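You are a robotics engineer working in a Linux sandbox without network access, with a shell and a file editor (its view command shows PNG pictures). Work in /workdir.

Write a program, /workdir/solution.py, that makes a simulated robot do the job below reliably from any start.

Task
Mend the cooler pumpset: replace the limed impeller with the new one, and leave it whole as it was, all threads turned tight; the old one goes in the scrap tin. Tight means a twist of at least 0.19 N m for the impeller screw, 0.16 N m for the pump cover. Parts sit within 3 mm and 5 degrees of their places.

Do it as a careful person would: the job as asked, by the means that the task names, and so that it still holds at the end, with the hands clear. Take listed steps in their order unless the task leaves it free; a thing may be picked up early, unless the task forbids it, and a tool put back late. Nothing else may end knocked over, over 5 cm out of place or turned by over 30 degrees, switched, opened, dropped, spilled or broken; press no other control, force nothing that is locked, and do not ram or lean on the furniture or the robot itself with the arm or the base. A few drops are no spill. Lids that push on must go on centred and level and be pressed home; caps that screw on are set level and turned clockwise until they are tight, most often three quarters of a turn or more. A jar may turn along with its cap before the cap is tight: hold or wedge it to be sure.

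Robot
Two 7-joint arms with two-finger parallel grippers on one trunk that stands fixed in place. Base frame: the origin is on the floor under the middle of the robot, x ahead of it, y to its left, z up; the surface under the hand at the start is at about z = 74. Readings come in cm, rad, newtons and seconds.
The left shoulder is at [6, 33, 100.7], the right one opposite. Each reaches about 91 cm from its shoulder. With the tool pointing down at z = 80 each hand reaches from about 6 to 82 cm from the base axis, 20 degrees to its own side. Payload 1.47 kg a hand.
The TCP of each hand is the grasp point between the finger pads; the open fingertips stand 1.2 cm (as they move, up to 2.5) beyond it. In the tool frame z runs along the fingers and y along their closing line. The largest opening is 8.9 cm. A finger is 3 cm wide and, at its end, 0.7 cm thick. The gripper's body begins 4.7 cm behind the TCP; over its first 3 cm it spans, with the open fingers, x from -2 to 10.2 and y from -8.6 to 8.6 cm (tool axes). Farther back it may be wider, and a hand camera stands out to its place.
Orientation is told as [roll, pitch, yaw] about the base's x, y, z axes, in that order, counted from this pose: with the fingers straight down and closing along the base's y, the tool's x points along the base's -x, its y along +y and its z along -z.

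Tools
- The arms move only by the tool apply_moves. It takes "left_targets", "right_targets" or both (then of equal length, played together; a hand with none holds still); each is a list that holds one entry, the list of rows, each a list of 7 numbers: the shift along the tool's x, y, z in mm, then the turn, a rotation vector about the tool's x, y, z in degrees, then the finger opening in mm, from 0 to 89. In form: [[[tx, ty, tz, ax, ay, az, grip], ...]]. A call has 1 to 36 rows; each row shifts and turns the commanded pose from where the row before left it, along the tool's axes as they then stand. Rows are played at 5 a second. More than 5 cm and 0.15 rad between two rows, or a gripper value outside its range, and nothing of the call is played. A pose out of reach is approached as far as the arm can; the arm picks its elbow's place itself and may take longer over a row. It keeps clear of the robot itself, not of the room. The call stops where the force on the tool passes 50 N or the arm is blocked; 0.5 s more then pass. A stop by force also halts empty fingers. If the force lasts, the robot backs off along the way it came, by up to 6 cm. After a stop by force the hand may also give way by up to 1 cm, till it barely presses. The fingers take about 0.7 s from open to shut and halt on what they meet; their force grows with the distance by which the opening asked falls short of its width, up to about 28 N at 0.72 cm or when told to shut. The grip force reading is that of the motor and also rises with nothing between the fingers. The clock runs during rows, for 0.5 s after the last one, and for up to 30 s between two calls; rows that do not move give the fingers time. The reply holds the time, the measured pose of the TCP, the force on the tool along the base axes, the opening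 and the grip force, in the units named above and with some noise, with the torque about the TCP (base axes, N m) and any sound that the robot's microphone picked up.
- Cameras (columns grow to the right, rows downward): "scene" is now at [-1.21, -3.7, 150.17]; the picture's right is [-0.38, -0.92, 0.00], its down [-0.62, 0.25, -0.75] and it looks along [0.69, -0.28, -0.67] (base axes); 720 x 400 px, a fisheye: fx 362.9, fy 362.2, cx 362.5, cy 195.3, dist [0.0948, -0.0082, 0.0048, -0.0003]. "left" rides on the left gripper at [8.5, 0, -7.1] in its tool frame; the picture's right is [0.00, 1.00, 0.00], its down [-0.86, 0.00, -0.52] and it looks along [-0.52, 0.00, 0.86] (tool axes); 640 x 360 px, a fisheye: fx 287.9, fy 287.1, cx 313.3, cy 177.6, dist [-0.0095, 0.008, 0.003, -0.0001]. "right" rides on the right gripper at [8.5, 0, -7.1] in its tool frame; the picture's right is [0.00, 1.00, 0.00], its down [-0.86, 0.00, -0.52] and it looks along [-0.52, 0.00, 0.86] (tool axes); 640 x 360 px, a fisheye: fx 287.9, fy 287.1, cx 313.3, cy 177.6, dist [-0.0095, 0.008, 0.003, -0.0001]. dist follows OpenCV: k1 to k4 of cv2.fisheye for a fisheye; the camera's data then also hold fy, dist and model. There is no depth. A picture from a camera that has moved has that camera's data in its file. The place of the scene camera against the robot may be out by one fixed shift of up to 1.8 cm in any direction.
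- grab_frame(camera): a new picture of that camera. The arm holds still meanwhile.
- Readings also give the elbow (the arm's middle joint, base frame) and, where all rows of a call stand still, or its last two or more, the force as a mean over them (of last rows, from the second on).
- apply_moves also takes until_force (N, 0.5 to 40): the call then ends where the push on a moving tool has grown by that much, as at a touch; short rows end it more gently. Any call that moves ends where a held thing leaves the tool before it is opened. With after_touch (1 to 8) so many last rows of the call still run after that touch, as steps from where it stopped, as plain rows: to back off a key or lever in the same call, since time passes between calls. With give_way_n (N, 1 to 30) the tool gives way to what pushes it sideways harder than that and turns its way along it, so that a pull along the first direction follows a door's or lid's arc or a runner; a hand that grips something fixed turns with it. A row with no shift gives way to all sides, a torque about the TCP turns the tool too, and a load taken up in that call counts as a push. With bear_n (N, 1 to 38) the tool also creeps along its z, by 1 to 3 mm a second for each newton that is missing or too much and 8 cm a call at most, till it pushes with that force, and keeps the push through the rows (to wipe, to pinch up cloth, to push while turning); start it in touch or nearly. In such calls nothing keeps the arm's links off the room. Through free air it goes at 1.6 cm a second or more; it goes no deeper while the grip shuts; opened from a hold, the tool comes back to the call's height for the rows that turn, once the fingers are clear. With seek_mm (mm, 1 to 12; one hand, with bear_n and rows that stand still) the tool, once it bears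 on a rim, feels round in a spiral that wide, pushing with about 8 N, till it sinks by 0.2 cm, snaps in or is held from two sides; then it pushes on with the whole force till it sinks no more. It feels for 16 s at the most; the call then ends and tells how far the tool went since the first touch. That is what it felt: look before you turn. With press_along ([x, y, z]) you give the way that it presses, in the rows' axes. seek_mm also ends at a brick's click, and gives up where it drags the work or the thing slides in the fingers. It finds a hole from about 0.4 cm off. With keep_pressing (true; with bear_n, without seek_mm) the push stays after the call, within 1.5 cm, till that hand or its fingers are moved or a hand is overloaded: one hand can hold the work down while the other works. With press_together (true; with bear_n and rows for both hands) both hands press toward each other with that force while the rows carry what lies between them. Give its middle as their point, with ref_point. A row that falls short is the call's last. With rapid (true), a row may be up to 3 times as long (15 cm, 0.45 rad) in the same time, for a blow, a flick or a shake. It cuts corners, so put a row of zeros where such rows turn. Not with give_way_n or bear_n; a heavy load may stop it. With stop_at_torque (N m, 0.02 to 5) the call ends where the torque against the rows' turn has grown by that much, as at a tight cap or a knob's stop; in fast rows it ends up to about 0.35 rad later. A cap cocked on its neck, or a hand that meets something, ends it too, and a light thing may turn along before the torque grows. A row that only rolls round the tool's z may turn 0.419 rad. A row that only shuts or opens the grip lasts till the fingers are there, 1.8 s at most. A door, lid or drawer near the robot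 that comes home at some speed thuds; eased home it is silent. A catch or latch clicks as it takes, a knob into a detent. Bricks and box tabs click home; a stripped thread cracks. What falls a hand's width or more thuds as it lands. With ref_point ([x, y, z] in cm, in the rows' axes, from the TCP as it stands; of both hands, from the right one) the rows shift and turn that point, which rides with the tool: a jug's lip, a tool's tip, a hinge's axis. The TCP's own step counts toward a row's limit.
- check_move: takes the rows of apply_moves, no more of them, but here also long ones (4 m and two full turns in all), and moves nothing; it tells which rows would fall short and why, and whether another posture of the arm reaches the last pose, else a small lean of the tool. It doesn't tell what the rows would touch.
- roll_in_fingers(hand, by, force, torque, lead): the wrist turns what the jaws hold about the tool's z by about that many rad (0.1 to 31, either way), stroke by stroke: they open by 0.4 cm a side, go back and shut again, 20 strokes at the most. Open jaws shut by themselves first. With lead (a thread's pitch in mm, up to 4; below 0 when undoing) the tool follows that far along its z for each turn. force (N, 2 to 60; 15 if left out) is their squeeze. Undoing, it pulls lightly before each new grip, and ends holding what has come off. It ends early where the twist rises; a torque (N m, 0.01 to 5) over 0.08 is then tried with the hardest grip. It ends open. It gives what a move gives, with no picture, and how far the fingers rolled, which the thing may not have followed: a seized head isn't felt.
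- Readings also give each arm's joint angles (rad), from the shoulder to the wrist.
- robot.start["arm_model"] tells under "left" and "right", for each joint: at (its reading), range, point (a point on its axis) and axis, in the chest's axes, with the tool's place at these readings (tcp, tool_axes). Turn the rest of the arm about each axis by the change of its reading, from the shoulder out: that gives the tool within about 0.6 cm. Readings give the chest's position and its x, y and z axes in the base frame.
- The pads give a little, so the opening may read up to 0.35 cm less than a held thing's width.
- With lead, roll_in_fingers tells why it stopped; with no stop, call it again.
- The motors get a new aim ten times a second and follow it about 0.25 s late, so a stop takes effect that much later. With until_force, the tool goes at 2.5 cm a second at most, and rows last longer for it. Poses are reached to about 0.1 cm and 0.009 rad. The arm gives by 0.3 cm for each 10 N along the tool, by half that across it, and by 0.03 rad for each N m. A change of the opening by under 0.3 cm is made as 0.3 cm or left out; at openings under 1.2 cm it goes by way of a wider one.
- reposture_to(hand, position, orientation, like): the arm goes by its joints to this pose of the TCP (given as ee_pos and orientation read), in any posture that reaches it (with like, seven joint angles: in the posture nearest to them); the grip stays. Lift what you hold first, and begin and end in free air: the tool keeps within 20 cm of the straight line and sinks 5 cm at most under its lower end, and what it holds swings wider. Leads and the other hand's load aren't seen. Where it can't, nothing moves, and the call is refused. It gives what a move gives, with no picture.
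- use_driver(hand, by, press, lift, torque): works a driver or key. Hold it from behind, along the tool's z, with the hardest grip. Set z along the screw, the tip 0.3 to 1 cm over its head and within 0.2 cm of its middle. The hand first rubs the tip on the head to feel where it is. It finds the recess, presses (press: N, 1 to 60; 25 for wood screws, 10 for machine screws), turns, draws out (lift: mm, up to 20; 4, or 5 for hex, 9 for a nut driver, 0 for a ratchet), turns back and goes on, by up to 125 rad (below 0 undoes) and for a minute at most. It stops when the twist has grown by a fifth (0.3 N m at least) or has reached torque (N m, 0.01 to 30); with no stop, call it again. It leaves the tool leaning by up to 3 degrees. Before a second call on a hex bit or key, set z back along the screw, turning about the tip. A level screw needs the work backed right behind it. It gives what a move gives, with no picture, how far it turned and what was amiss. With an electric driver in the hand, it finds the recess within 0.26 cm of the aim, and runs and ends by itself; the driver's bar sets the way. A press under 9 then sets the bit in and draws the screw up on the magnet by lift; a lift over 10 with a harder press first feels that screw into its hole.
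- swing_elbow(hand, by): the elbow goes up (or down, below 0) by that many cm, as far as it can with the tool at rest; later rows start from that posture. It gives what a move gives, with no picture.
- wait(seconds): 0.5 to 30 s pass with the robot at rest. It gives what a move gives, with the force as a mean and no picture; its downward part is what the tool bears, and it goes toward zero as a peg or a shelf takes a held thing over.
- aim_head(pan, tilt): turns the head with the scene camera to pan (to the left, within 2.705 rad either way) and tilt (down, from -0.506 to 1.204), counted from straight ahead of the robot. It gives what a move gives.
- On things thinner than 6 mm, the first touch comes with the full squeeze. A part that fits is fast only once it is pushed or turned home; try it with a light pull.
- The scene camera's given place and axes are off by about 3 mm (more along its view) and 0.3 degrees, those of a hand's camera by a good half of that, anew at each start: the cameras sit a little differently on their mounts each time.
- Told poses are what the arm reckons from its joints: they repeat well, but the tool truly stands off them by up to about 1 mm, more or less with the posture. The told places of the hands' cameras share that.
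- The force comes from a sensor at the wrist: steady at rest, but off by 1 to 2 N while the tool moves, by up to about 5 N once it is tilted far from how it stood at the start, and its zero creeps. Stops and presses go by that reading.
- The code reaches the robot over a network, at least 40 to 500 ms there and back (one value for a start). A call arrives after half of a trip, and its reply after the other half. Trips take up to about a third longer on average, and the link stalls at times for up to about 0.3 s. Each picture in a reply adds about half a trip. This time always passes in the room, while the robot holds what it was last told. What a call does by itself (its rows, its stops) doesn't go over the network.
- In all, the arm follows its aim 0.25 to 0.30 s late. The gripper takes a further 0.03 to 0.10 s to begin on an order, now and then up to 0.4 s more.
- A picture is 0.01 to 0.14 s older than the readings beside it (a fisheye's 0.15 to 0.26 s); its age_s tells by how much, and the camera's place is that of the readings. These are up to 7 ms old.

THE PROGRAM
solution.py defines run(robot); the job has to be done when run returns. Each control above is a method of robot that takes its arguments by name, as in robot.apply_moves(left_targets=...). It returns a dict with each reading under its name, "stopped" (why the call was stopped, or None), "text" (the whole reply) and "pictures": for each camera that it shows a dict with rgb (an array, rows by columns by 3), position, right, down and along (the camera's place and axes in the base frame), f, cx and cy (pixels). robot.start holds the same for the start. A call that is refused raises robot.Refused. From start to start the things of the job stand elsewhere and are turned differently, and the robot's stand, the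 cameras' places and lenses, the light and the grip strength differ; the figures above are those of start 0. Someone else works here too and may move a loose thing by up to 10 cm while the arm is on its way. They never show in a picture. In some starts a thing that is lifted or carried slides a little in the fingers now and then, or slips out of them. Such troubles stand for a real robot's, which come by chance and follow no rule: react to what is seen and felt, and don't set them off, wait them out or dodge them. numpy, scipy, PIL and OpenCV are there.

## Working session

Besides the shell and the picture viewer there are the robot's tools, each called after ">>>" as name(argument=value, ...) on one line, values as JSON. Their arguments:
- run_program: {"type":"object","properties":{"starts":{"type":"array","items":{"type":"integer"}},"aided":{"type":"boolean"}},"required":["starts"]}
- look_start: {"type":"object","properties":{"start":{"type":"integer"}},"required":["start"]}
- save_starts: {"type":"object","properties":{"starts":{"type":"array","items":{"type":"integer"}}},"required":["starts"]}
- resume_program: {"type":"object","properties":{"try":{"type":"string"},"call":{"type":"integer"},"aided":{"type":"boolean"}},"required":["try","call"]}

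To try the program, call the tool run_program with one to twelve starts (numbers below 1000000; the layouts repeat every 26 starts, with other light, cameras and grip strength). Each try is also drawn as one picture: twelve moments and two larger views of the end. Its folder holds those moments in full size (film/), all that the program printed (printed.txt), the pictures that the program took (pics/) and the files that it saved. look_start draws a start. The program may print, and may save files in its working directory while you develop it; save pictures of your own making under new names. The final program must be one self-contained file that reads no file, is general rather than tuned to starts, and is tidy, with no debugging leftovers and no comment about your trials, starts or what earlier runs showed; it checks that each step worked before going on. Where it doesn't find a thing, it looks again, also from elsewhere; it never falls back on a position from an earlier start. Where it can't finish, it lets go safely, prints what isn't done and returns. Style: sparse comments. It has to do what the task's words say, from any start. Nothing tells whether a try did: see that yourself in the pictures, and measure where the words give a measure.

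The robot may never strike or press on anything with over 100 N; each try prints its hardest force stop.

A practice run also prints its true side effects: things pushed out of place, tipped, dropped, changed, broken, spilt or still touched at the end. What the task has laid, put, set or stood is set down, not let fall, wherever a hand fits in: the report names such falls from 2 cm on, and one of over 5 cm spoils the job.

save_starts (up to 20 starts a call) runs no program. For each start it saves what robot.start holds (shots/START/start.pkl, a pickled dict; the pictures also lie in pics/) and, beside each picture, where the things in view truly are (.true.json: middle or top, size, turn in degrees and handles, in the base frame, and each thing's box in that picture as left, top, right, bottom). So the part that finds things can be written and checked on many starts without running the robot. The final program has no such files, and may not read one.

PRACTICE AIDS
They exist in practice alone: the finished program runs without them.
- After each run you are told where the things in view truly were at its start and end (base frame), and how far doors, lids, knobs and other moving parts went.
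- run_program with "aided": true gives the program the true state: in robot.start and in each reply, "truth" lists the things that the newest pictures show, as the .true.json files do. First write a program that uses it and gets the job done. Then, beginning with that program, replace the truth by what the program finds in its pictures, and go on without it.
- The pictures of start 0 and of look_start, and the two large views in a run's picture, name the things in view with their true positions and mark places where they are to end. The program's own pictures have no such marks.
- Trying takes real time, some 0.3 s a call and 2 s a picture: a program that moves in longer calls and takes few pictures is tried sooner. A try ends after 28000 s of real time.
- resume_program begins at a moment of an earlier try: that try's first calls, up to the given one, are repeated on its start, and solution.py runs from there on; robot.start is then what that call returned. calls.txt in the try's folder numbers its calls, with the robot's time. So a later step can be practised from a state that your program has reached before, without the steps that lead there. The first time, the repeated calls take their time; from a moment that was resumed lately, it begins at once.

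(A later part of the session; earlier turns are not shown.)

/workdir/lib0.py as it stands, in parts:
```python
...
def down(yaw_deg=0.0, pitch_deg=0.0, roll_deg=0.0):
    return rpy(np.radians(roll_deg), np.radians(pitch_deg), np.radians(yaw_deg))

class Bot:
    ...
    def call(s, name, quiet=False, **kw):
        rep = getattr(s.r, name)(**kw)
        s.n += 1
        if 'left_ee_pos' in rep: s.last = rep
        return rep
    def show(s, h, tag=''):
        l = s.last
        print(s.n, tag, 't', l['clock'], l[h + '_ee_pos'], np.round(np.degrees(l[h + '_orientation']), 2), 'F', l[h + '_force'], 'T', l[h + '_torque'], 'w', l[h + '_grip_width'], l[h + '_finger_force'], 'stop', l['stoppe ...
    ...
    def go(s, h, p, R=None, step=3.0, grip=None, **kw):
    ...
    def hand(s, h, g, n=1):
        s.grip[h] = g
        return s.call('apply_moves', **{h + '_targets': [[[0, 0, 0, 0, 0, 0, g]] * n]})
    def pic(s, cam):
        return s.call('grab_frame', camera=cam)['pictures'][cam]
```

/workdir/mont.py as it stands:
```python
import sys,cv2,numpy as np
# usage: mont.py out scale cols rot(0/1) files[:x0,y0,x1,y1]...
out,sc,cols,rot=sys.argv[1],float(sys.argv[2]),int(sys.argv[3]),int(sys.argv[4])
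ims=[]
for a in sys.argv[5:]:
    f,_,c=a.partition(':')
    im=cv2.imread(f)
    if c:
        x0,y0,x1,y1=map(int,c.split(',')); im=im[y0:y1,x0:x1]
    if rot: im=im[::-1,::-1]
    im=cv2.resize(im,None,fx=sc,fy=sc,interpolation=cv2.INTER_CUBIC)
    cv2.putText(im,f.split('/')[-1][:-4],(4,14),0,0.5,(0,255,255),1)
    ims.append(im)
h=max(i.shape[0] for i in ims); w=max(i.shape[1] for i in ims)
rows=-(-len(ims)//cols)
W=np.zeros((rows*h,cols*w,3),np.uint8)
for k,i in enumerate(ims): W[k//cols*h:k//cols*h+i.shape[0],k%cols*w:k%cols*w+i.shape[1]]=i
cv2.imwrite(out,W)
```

View /workdir/v/a.png

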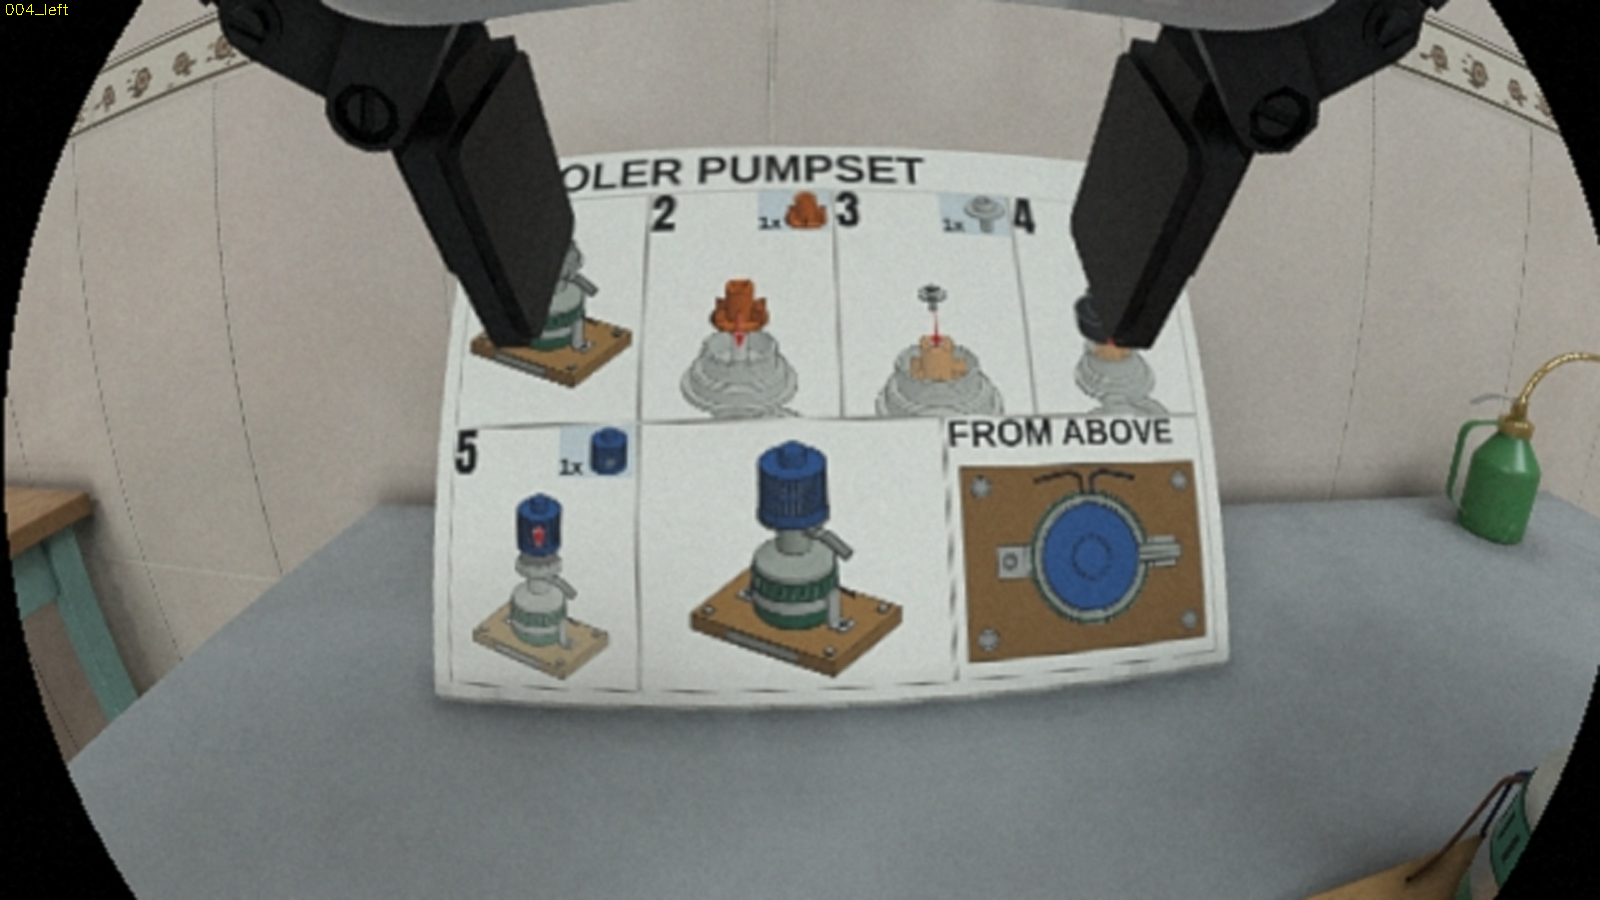

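View /workdir/v/b.png

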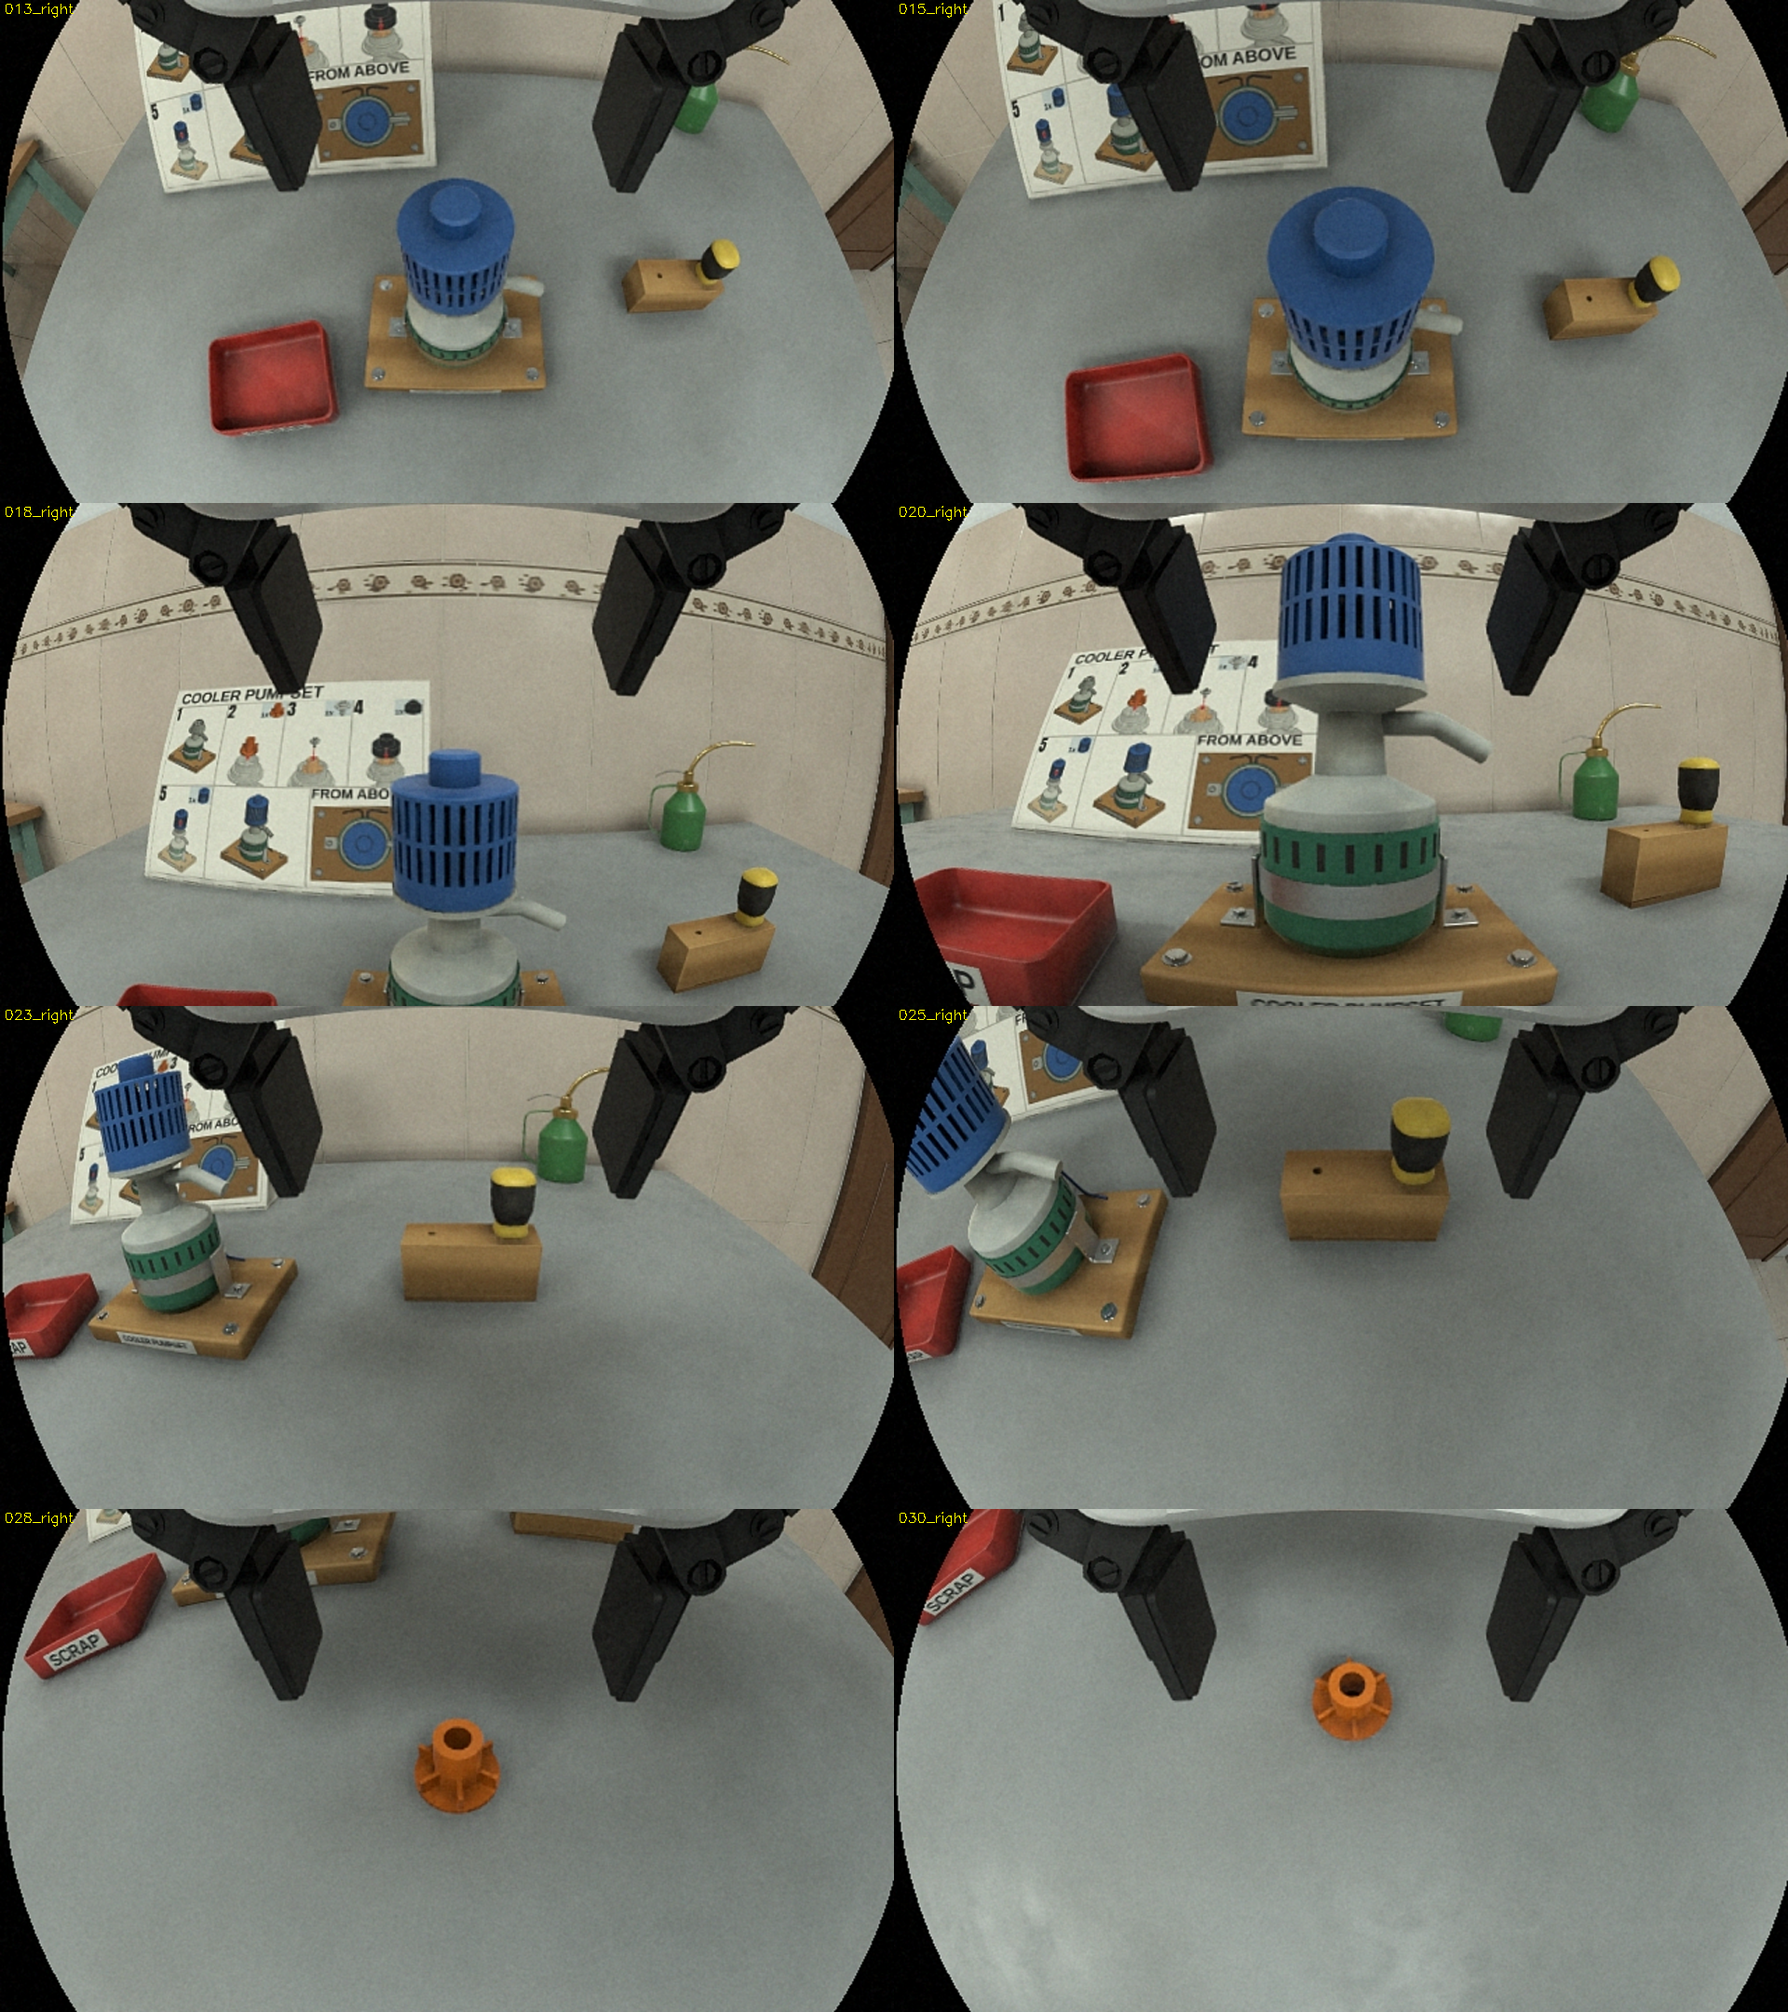

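View /workdir/v/c.png

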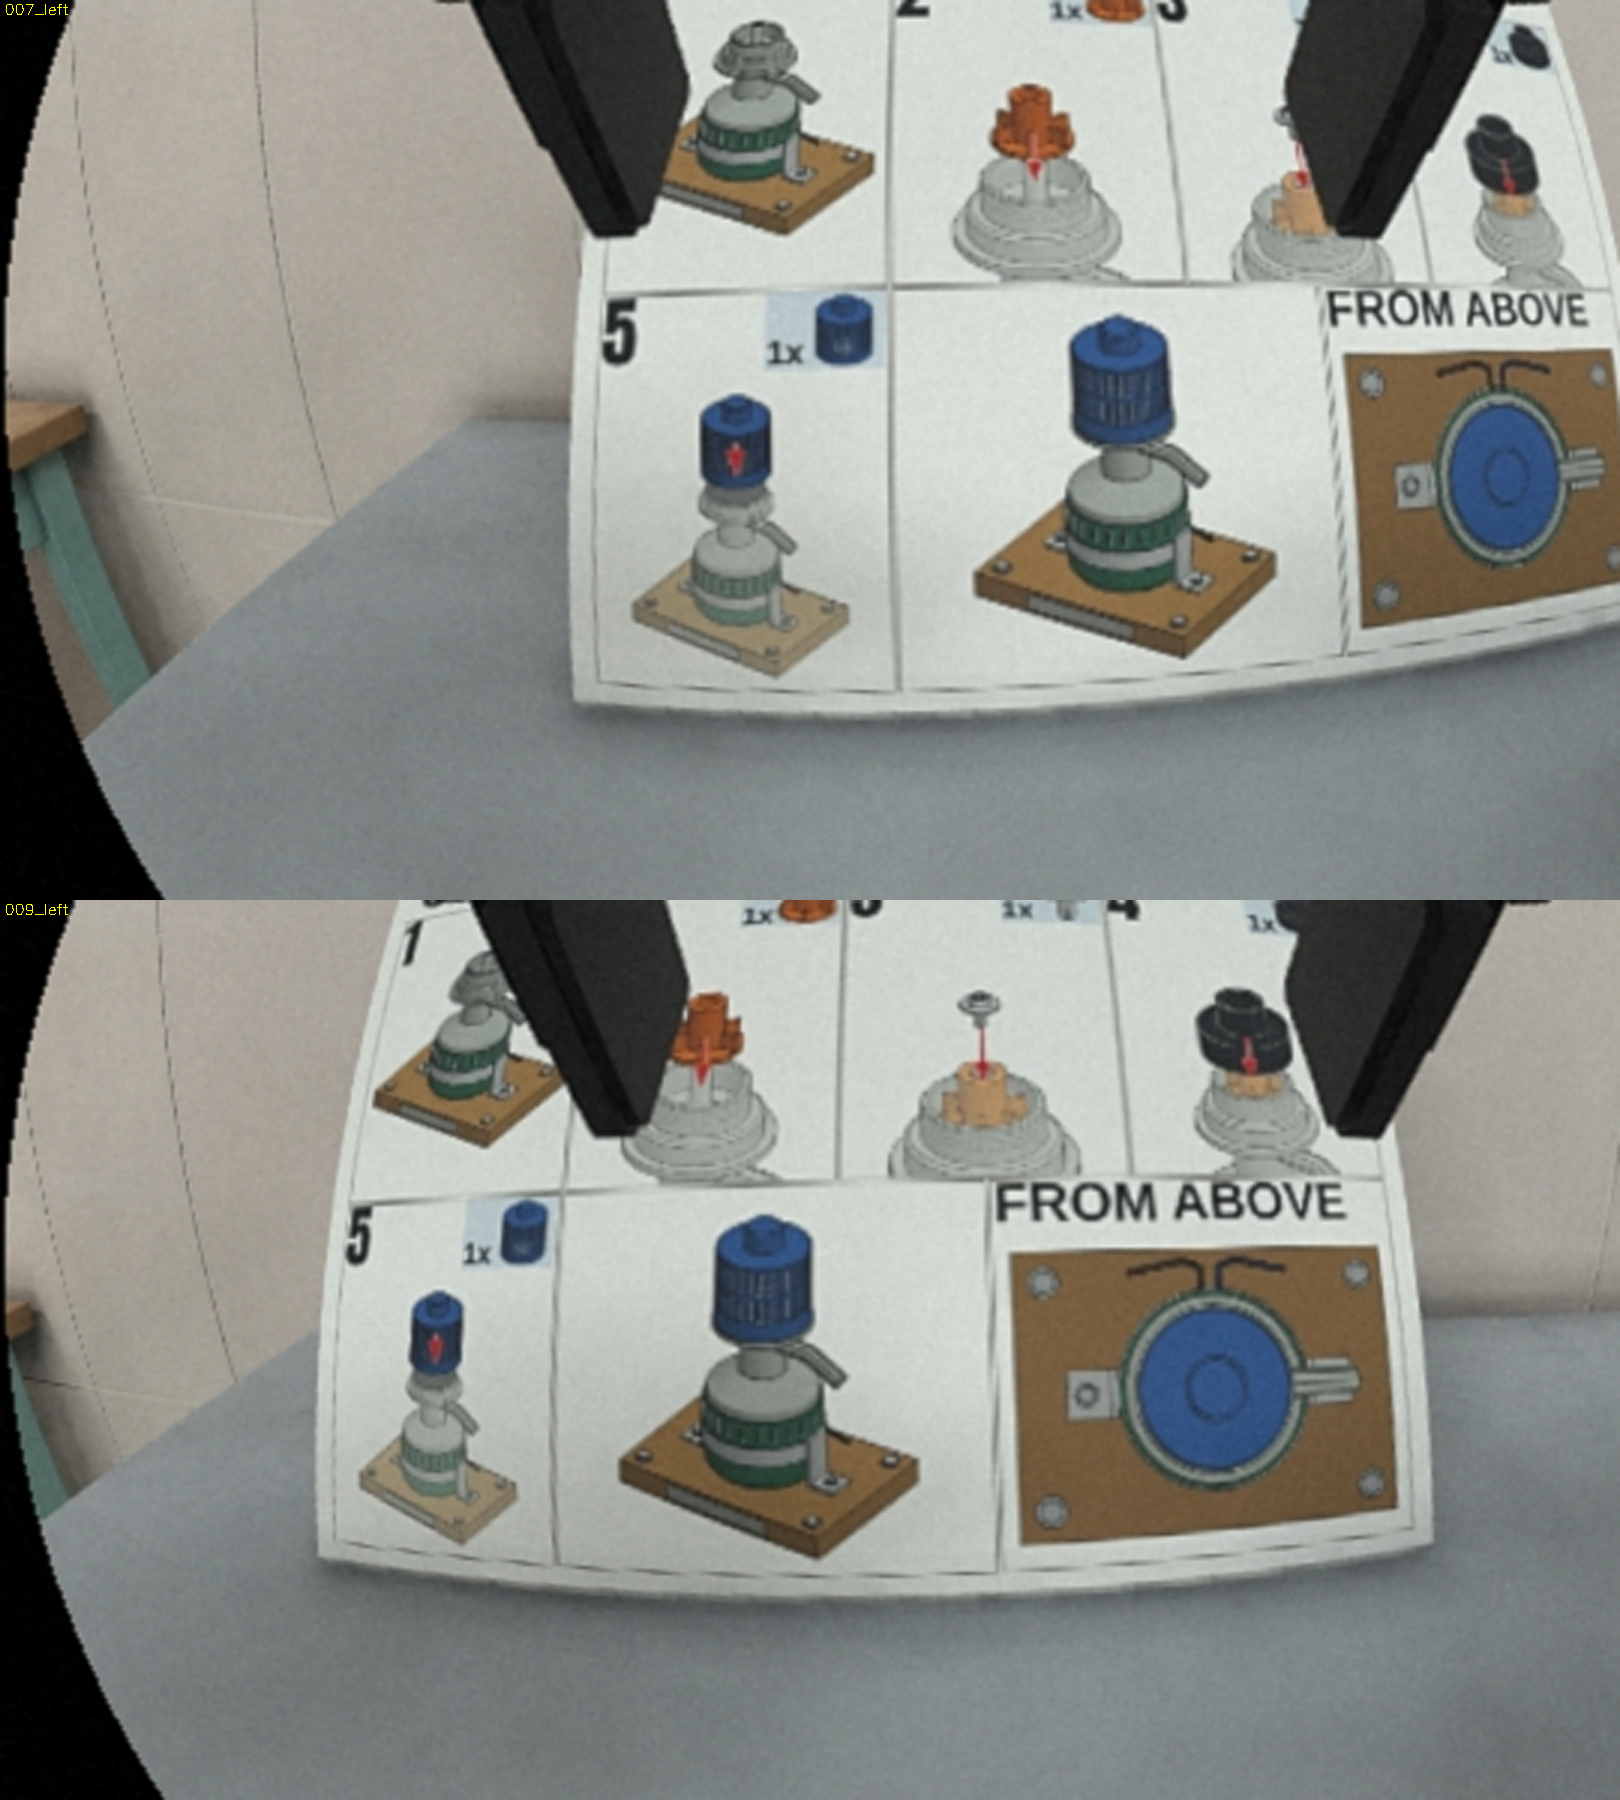

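```bash
cd /workdir; sed -n '28,$p' runs/003_start0/printed.txt | cut -c1-200 | tail -3; ls runs/003_start0/film; cat runs/003_start0/pics/025_right.json
```

```text
22  t 29.4 [43.82, -18.98, 81.97] [-0.17 -0.06 -0.06] F [0.0, -0.1, 0.3] T [0.02, 0.01, 0.0] w 8.88 0.0 stop None
24  t 31.4 [43.76, -18.99, 82.03] [ 0.29 25.32  0.  ] F [-0.6, -1.0, -0.3] T [0.13, -0.05, -0.07] w 8.88 0.1 stop None
26  t 34.1 [43.8, -18.9, 94.99] [ 0.   -0.29  0.  ] F [-0.1, -0.1, 0.0] T [0.02, -0.02, 0.0] w 8.88 0.0 stop None
00_0s.png
01_7s.png
02_7s.png
03_12s.png
04_12s.png
05_19s.png
06_19s.png
07_24s.png
08_24s.png
09_29s.png
10_29s.png
11_34s.png
{"position": [51.41, -28.05, 97.12], "right": [-0.0003, 1.0, -0.0017], "down": [0.8563, 0.0011, 0.5166], "along": [0.5166, -0.0012, -0.8563], "f": 287.9, "cx": 313.3, "cy": 177.6, "fy": 287.1, "dist": [-0.0095, 0.008, 0.003, -0.0001], "model": "fisheye", "age_s": 0.201}
```

```bash
cd /workdir; cat > geo.py <<'E'
import numpy as np, cv2, json
def load(f):
    p=json.load(open(f[:-4]+'.json'))
    p={k:(np.array(v) if isinstance(v,list) else v) for k,v in p.items()}
    p['rgb']=cv2.imread(f)[:,:,::-1].copy()
    return p
def project(p,X):
    X=np.asarray(X,float)-p['position']
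    x,y,z=X@p['right'],X@p['down'],X@p['along']
    r=np.hypot(x,y)+1e-12; t=np.arctan2(r,z); k=p['dist']; t2=t*t
    d=t*(1+t2*(k[0]+t2*(k[1]+t2*(k[2]+t2*k[3]))))
    return np.stack([p['cx']+p['f']*d*x/r,p['cy']+p['fy']*d*y/r],-1)
def rays(p,uv):
    uv=np.asarray(uv,float)
    x=(uv[...,0]-p['cx'])/p['f']; y=(uv[...,1]-p['cy'])/p['fy']
    d=np.hypot(x,y)+1e-12; t=d.copy(); k=p['dist']
    for _ in range(8):
        t2=t*t; t=d/(1+t2*(k[0]+t2*(k[1]+t2*(k[2]+t2*k[3]))))
    s=np.sin(t)/d
    return (s*x)[...,None]*p['right']+(s*y)[...,None]*p['down']+np.cos(t)[...,None]*p['along']
def onz(p,uv,z):
    r=rays(p,uv); return p['position']+r*((z-p['position'][2])/r[...,2])[...,None]
def sideview(p,c,half,z0,z1,ppc=100):
    # picture resampled on the vertical plane through c facing the camera
    d=np.array(c[:2])-p['position'][:2]; d/=np.linalg.norm(d); s=np.array([d[1],-d[0],0])
    u=np.arange(-half,half,1/ppc); z=np.arange(z1,z0,-1/ppc)
    U,Z=np.meshgrid(u,z); X=np.array([c[0],c[1],0])+U[...,None]*s+Z[...,None]*np.array([0,0,1.])
    uv=project(p,X).astype(np.float32)
    im=cv2.remap(p['rgb'][:,:,::-1].copy(),uv[...,0],uv[...,1],cv2.INTER_CUBIC)
    for zz in np.arange(np.ceil(z0*2)/2,z1,0.5):
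        y=int(round((z1-zz)*ppc)); 
        cv2.line(im,(0,y),(25 if zz%1==0 else 12,y),(0,0,255),1); cv2.line(im,(im.shape[1]//2-4,y),(im.shape[1]//2+4,y),(0,0,255),1)
        if zz%1==0: cv2.putText(im,'%g'%zz,(28,y+4),0,0.45,(0,0,255),1)
    for uu in np.arange(-int(half),half,0.5):
        x=int(round((uu+half)*ppc)); cv2.line(im,(x,0),(x,20 if uu%1==0 else 10),(0,0,255),1)
    return im
def topview(p,c,z,half,ppc=100):
    u=np.arange(-half,half,1/ppc); U,V=np.meshgrid(u,u)
    X=np.stack([c[0]-V,c[1]-U,np.full_like(U,z)],-1)
    uv=project(p,X).astype(np.float32)
    im=cv2.remap(p['rgb'][:,:,::-1].copy(),uv[...,0],uv[...,1],cv2.INTER_CUBIC)
    m=int(half*ppc)
    for uu in np.arange(-int(half),half,0.5):
        x=int(round((uu+half)*ppc)); l=5 if uu%1==0 else 2
        cv2.line(im,(x,m-l),(x,m+l),(0,0,255),1); cv2.line(im,(m-l,x),(m+l,x),(0,0,255),1)
    return im
E
cat > main1.py <<'E'

def run(robot):
    b = Bot(robot)
    h='right'
    b.go('left', [40, 35, 110], down(0))
    b.go(h, [50, -25, 80], down(0)); b.show(h)
    for w in (89, 60, 30, 15, 0):
        b.hand(h, w); b.show(h,'w')
        b.go(h, [50, -25, 77.2], down(0)); b.show(h)
        r=b.go(h, [50, -25, 74.5], down(0), step=0.1, until_force=3); b.show(h,'touch')
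        b.call('wait', seconds=0.5); b.show(h,'wait')
        b.hand(h,w,2); b.show(h,'still')
        b.call('apply_moves', right_targets=[[[0,0,-10,0,0,0,w]]]); b.show(h,'up 1')
        b.go(h, [50, -25, 79], down(0))
    print(r['text'])
    b.hand(h, 89)
    b.go(h, [50, -15, 100], down(0))
    b.go(h, [60, -5, 99], down(0,-59)); b.pic(h)
    b.go(h, [60, -5, 103], down(0))
    b.go(h, [65, -5, 99], down(0), grip=50); b.pic(h)
    b.go(h, [65, -5, 96.1], down(0)); b.show(h); b.pic(h)
    b.hand(h, 0); b.show(h,'grip'); b.pic(h)
    for i in range(8):
        b.call('apply_moves', right_targets=[[[0,0,-1,0,0,0,0]]*3]); b.show(h,'pull')
    r=b.go(h, [65, -5, 106], down(0)); b.show(h); b.pic(h); print(r['text'])
    b.go(h, [50, -35, 106], down(0)); b.show(h)
    b.go(h, [50, -35, 84], down(0)); b.show(h)
    b.go(h, [50, -35, 81.5], down(0), step=0.15, until_force=3); b.show(h,'set')
    b.hand(h,60)
    b.go(h, [50, -35, 100], down(0)); b.show(h)
    b.hand(h,89)
    b.go(h, [52, -5, 100], down(0,-59))
    b.go(h, [60, -5, 96], down(0,-59)); b.pic(h)
    b.go(h, [60, -5, 100], down(0))
    b.go(h, [65, -5, 96], down(0)); b.pic(h)
    b.go(h, [65, -5, 96], down(0,25)); print(b.call('grab_frame',camera=h)['truth'])
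    b.go(h, [65, -5, 99], down(0))
E
cat lib0.py main1.py > solution.py
```

```text
(no output)
```

>>> run_program(starts=[0], aided=true)

```text
start 0: the program ran to its end; ended at 104 s after 73 calls; force stops 0; side effects: none; picture: runs/004_start0/film.png
truly, at the start (base frame, cm): new impeller middle [43.8, -19.0, 75.4], turned -116.0 degrees; pump cover middle [65.0, -5.0, 90.6], turned -90.0 degrees; pump strainer middle [65.0, -5.0, 91.3], turned -90.0 degrees; kpump scrap top [58.8, 13.2, 74.4], turned -75.0 degrees
truly, at the end (base frame, cm): new impeller middle [43.8, -19.0, 75.4], turned -116.0 degrees; impeller screw middle [65.0, -5.0, 91.4], turned -90.0 degrees; pump cover middle [65.0, -5.0, 90.6], turned -90.0 degrees; pump strainer middle [50.0, -35.0, 77.8], turned -89.0 degrees; limed impeller middle [65.0, -5.0, 90.3], turned -90.0 degrees; kpump scrap top [58.8, 13.2, 74.4], turned -75.0 degrees; scrap tin middle [58.8, 13.2, 75.6], turned -75.0 degrees; stubby screwdriver middle [69.0, -31.6, 79.5], turned 90.0 degrees; leaflet middle [96.0, 19.2, 87.3], turned -86.0 degrees
0.0]
left_torque: [-0.01, -0.02, -0.02]
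left_grip_width: 8.88
left_finger_force: 0.0
left_joint angles: [0.764, -0.586, -0.579, 2.086, -0.309, 1.564, -2.873]
left_elbow: [-1.1, 43.8, 127.52]
right_ee_pos: [64.81, -5.07, 106.03]
right_orientation: [-0.004, -0.002, 0.002]
right_force: [-0.1, 0.0, -0.2]
right_torque: [0.0, -0.01, -0.01]
right_grip_width: 2.8
right_finger_force: 28.2
right_joint angles: [0.419, 0.89, 0.103, 0.443, -0.086, 1.81, -2.679]
right_elbow: [29.59, -21.9, 115.08]
right joints allow a turn about the tool's z of: [0.0, 0.0]
chest position: [0.01, 0.0, 100.7]
chest axes: [[1.0, 0.0, 0.0], [0.0, 1.0, 0.0], [0.0, 0.0, 1.0]]
head pan, tilt: [-0.391, 0.73]
59  t 82.4 [50.09, -34.91, 105.91] [0.   0.23 0.  ] F [-0.1, -0.1, 0.0] T [0.02, 0.0, 0.0] w 2.8 28.2 stop None
60  t 84.8 [50.02, -34.9, 84.0] [0.   0.11 0.  ] F [0.0, 0.0, -0.5] T [-0.01, 0.02, 0.0] w 2.8 28.0 stop None
61 set t 87.7 [50.04, -34.97, 82.75] [-0.23 -0.29 -0.11] F [-0.3, -0.1, 0.9] T [-0.03, 0.0, -0.01] w 2.8 28.0 stop stopped in row 11 (right hand): the force on the tool changed by as much as was asked; the commanded pose now lies on the row's line, as far along as the tool got
63  t 90.8 [49.97, -35.1, 100.06] [ 0.17 -0.11 -0.11] F [0.0, 0.3, 0.1] T [-0.05, 0.01, -0.02] w 5.96 0.1 stop None
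[{'name': 'new impeller', 'centre': [43.8, -19.0, 75.4], 'size': [3.7, 3.7, 2.8], 'yaw': -116.0, 'tilt': 0, 'foot_top_z': [74.0, 76.8]}, {'name': 'impeller screw', 'centre': [65.0, -5.0, 91.4], 'size': [1.6, 1.6, 1.6], 'yaw': -90.0, 'tilt': 0, 'foot_top_z': [90.6, 92.2]}, {'name': 'pump cover', 'centre': [65.0, -5.0, 90.6], 'size': [5.6, 5.6, 3.8], 'yaw': -90.0, 'tilt': 0, 'foot_top_z': [88.7, 92.5]}, {'name': 'pump strainer', 'centre': [50.0, -35.0, 77.8], 'size': [6.9, 6.9, 7.6], 'yaw': -89.0, 'tilt': 0, 'foot_top_z': [74.0, 81.6]}, {'name': 'limed impeller', 'centre': [65.0, -5.0, 90.3], 'size': [3.7, 3.7, 2.8], 'yaw': -90.0, 'tilt': 0, 'foot_top_z': [88.9, 91.7]}, {'name': 'kpump scrap', 'top': [58.8, 13.2, 74.4], 'size': [12.4, 9.4], 'yaw': -75.0}, {'name': 'scrap tin', 'centre': [58.8, 13.2, 75.6], 'size': [13.0, 10.0, 3.2], 'yaw': -75.0, 'tilt': 0, 'foot_top_z': [74.0, 77.2]}, {'name': 'stubby screwdriver', 'centre': [69.0, -31.6, 79.5], 'size': [9.5, 3.6, 3.3], 'yaw': 90.0, 'tilt': 83, 'foot_top_z': [74.6, 84.5], 'handles': [[69.0, -32.0, 82.1]]}, {'name': 'leaflet', 'centre': [96.0, 19.2, 87.3], 'size': [42.0, 19.3, 26.5], 'yaw': -86.0, 'tilt': 0, 'foot_top_z': [74.0, 100.5]}]
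```

```bash
cd /workdir; grep -E '^[0-9]+ ' runs/004_start0/printed.txt | cut -c1-190; ls runs/004_start0/pics | grep png; P=runs/004_start0/pics; python3 mont.py v/b.png 1.2 2 1 $(ls $P/0*_right.png | tail -n +2)
```

```text
2  t 5.5 [50.0, -25.13, 80.04] [-0.11  0.11  0.  ] F [0.1, 0.3, 0.4] T [-0.05, -0.01, 0.0] w 8.88 0.1 stop None
3 w t 6.4 [49.93, -25.05, 80.01] [0.   0.   0.11] F [-0.1, 0.2, 0.2] T [-0.03, -0.01, 0.0] w 8.88 0.0 stop None
4  t 7.3 [50.1, -24.95, 77.21] [0.   0.   0.11] F [-0.1, 0.5, 0.2] T [-0.05, 0.0, 0.0] w 8.88 0.0 stop None
5 touch t 12.2 [50.06, -24.93, 75.21] [0.   0.   0.11] F [-0.3, 0.5, 2.1] T [-0.01, 0.0, 0.02] w 8.88 0.3 stop stopped in row 22 (right hand): the force on the tool changed by as much as was
6 wait t 13.4 [49.99, -25.03, 75.24] [0.   0.   0.11] F [-0.2, -0.1, 0.3] T [0.0, -0.02, 0.01] w 8.88 0.5 stop None
7 still t 14.5 [50.0, -25.01, 75.24] [0.   0.   0.11] F [-0.2, 0.0, 0.0] T [0.01, -0.02, 0.0] w 8.88 0.0 stop None
8 up 1 t 15.3 [49.96, -25.04, 76.17] [0. 0. 0.] F [0.1, 0.1, -0.2] T [-0.01, 0.02, -0.01] w 8.88 0.1 stop None
10 w t 17.7 [50.08, -24.96, 79.05] [ 0.    0.   -0.23] F [0.1, 0.1, -0.1] T [0.0, 0.02, 0.0] w 6.01 0.1 stop None
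11  t 18.7 [50.0, -25.06, 77.15] [ 0.    0.   -0.23] F [0.0, 0.1, 0.1] T [-0.01, -0.01, 0.01] w 6.01 0.1 stop None
12 touch t 21.9 [50.01, -24.99, 76.12] [0. 0. 0.] F [0.0, 0.2, 0.0] T [-0.03, 0.0, -0.02] w 6.01 0.1 stop stopped in row 13 (right hand): the force on the tool changed by as much as was aske
13 wait t 23.1 [50.01, -24.99, 76.13] [0. 0. 0.] F [-0.1, 0.2, 0.1] T [-0.03, -0.01, 0.0] w 6.01 0.1 stop None
14 still t 24.2 [50.01, -24.99, 76.12] [0. 0. 0.] F [0.0, 0.1, 0.0] T [-0.02, 0.0, -0.01] w 6.01 0.0 stop None
15 up 1 t 25.1 [49.97, -25.01, 77.07] [0.   0.   0.11] F [-0.2, 0.1, -0.1] T [-0.02, -0.03, -0.02] w 6.01 0.1 stop None
17 w t 27.0 [50.03, -25.03, 79.05] [0. 0. 0.] F [-0.1, -0.1, -0.1] T [0.0, -0.02, 0.0] w 3.0 0.0 stop None
18  t 27.9 [50.01, -25.03, 77.17] [0. 0. 0.] F [0.0, -0.2, 0.0] T [0.02, 0.0, -0.01] w 3.0 0.1 stop None
19 touch t 30.5 [49.99, -24.99, 76.5] [0.   0.   0.11] F [0.0, 0.1, 0.0] T [-0.01, 0.01, 0.0] w 3.0 0.0 stop stopped in row 10 (right hand): the force on the tool changed by as much as was a
20 wait t 31.7 [50.0, -25.0, 76.5] [0. 0. 0.] F [-0.1, 0.0, 0.1] T [0.0, -0.01, 0.01] w 3.0 0.0 stop None
21 still t 32.8 [50.0, -25.0, 76.5] [0. 0. 0.] F [0.1, 0.1, 0.1] T [-0.02, 0.02, -0.01] w 3.0 0.1 stop None
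22 up 1 t 33.6 [49.94, -25.01, 77.51] [0. 0. 0.] F [0.1, 0.2, -0.1] T [-0.03, 0.02, -0.01] w 3.0 0.0 stop None
24 w t 35.6 [50.03, -24.93, 78.97] [0.   0.   0.11] F [-0.2, -0.1, 0.0] T [0.01, -0.03, 0.0] w 1.48 0.0 stop None
25  t 36.5 [50.03, -25.03, 77.23] [0. 0. 0.] F [-0.1, -0.1, 0.0] T [0.01, -0.01, 0.0] w 1.48 0.2 stop None
26 touch t 38.9 [50.05, -25.01, 76.51] [0.   0.   0.11] F [-0.1, -0.1, 0.1] T [0.02, -0.01, -0.01] w 1.48 0.1 stop stopped in row 9 (right hand): the force on the tool changed by as much as 
27 wait t 40.0 [50.06, -25.01, 76.51] [0.   0.   0.11] F [-0.2, -0.2, 0.0] T [0.02, -0.04, 0.0] w 1.48 0.1 stop None
28 still t 41.1 [50.06, -25.01, 76.52] [0.   0.   0.11] F [-0.2, -0.1, 0.1] T [0.02, -0.03, -0.01] w 1.48 0.0 stop None
29 up 1 t 42.0 [50.04, -25.02, 77.45] [0. 0. 0.] F [0.0, -0.1, -0.2] T [0.02, 0.0, -0.01] w 1.48 0.2 stop None
31 w t 43.9 [50.03, -25.05, 79.06] [0.   0.   0.11] F [-0.1, 0.0, -0.1] T [0.01, -0.02, -0.01] w 0.0 21.9 stop None
32  t 44.8 [49.92, -24.92, 77.24] [0.   0.   0.11] F [0.1, -0.1, 0.0] T [0.01, 0.01, 0.01] w 0.0 22.7 stop None
33 touch t 47.5 [49.96, -24.96, 76.44] [0.   0.   0.11] F [0.0, 0.0, 0.2] T [0.01, -0.01, -0.01] w 0.0 22.9 stop stopped in row 10 (right hand): the force on the tool changed by as much as w
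34 wait t 48.6 [49.96, -24.96, 76.44] [0.   0.   0.11] F [-0.2, 0.1, 0.2] T [0.0, -0.02, 0.0] w 0.0 22.3 stop None
35 still t 49.7 [49.96, -24.96, 76.44] [0.   0.   0.11] F [-0.1, 0.0, 0.1] T [-0.01, -0.02, 0.0] w 0.0 22.5 stop None
36 up 1 t 50.5 [49.95, -24.95, 77.4] [0.   0.   0.11] F [-0.1, -0.1, -0.2] T [0.01, -0.02, -0.01] w 0.0 22.6 stop None
45  t 63.5 [65.03, -5.04, 96.17] [-0.29  0.11 -0.23] F [-0.2, 0.1, -0.1] T [-0.01, -0.04, 0.01] w 4.96 0.1 stop None
47 grip t 65.1 [65.03, -4.99, 96.22] [ 0.11 -0.11  0.  ] F [-0.3, 0.1, -0.1] T [0.01, -0.03, -0.01] w 2.8 28.6 stop None
49 pull t 66.6 [65.03, -4.99, 96.22] [ 0.11 -0.11  0.  ] F [0.4, 0.5, -5.8] T [0.02, -0.1, 0.0] w 2.8 27.7 stop None
50 pull t 67.8 [65.04, -4.99, 96.22] [0.11 0.   0.  ] F [-0.1, 0.5, -13.6] T [0.05, -0.1, -0.01] w 2.8 28.1 stop None
51 pull t 69.1 [65.04, -4.99, 96.22] [0.11 0.11 0.  ] F [1.1, 1.0, -17.5] T [0.08, -0.16, -0.01] w 2.8 27.8 stop None
52 pull t 71.2 [64.99, -5.03, 97.32] [ 0.11 -0.11  0.  ] F [-0.1, 0.2, -0.4] T [-0.03, 0.01, 0.01] w 2.8 27.3 stop None
53 pull t 72.4 [64.99, -5.01, 97.66] [ 0.11 -0.11  0.  ] F [0.0, 0.2, -0.4] T [-0.03, 0.0, 0.0] w 2.8 27.7 stop None
54 pull t 74.5 [64.98, -4.9, 97.96] [ 0.11 -0.11  0.  ] F [0.0, 0.1, -0.6] T [-0.01, 0.01, 0.0] w 2.8 27.8 stop None
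55 pull t 75.8 [65.04, -4.97, 98.29] [ 0.11 -0.11  0.  ] F [0.0, 0.1, -0.7] T [-0.01, 0.0, 0.0] w 2.8 28.0 stop None
56 pull t 77.1 [65.03, -4.96, 98.6] [ 0.11 -0.11  0.  ] F [0.1, 0.1, -0.7] T [-0.02, 0.01, 0.0] w 2.8 27.8 stop None
57  t 78.6 [64.81, -5.07, 106.03] [-0.23 -0.11  0.11] F [-0.1, 0.0, -0.2] T [0.0, -0.01, -0.01] w 2.8 28.2 stop None
59  t 82.4 [50.09, -34.91, 105.91] [0.   0.23 0.  ] F [-0.1, -0.1, 0.0] T [0.02, 0.0, 0.0] w 2.8 28.2 stop None
60  t 84.8 [50.02, -34.9, 84.0] [0.   0.11 0.  ] F [0.0, 0.0, -0.5] T [-0.01, 0.02, 0.0] w 2.8 28.0 stop None
61 set t 87.7 [50.04, -34.97, 82.75] [-0.23 -0.29 -0.11] F [-0.3, -0.1, 0.9] T [-0.03, 0.0, -0.01] w 2.8 28.0 stop stopped in row 11 (right hand): the force on the tool changed by as much as
63  t 90.8 [49.97, -35.1, 100.06] [ 0.17 -0.11 -0.11] F [0.0, 0.3, 0.1] T [-0.05, 0.01, -0.02] w 5.96 0.1 stop None
000_left.png
000_right.png
000_scene.png
050_right.png
054_right.png
057_right.png
059_right.png
071_right.png
083_right.png
087_right.png
089_right.png
```

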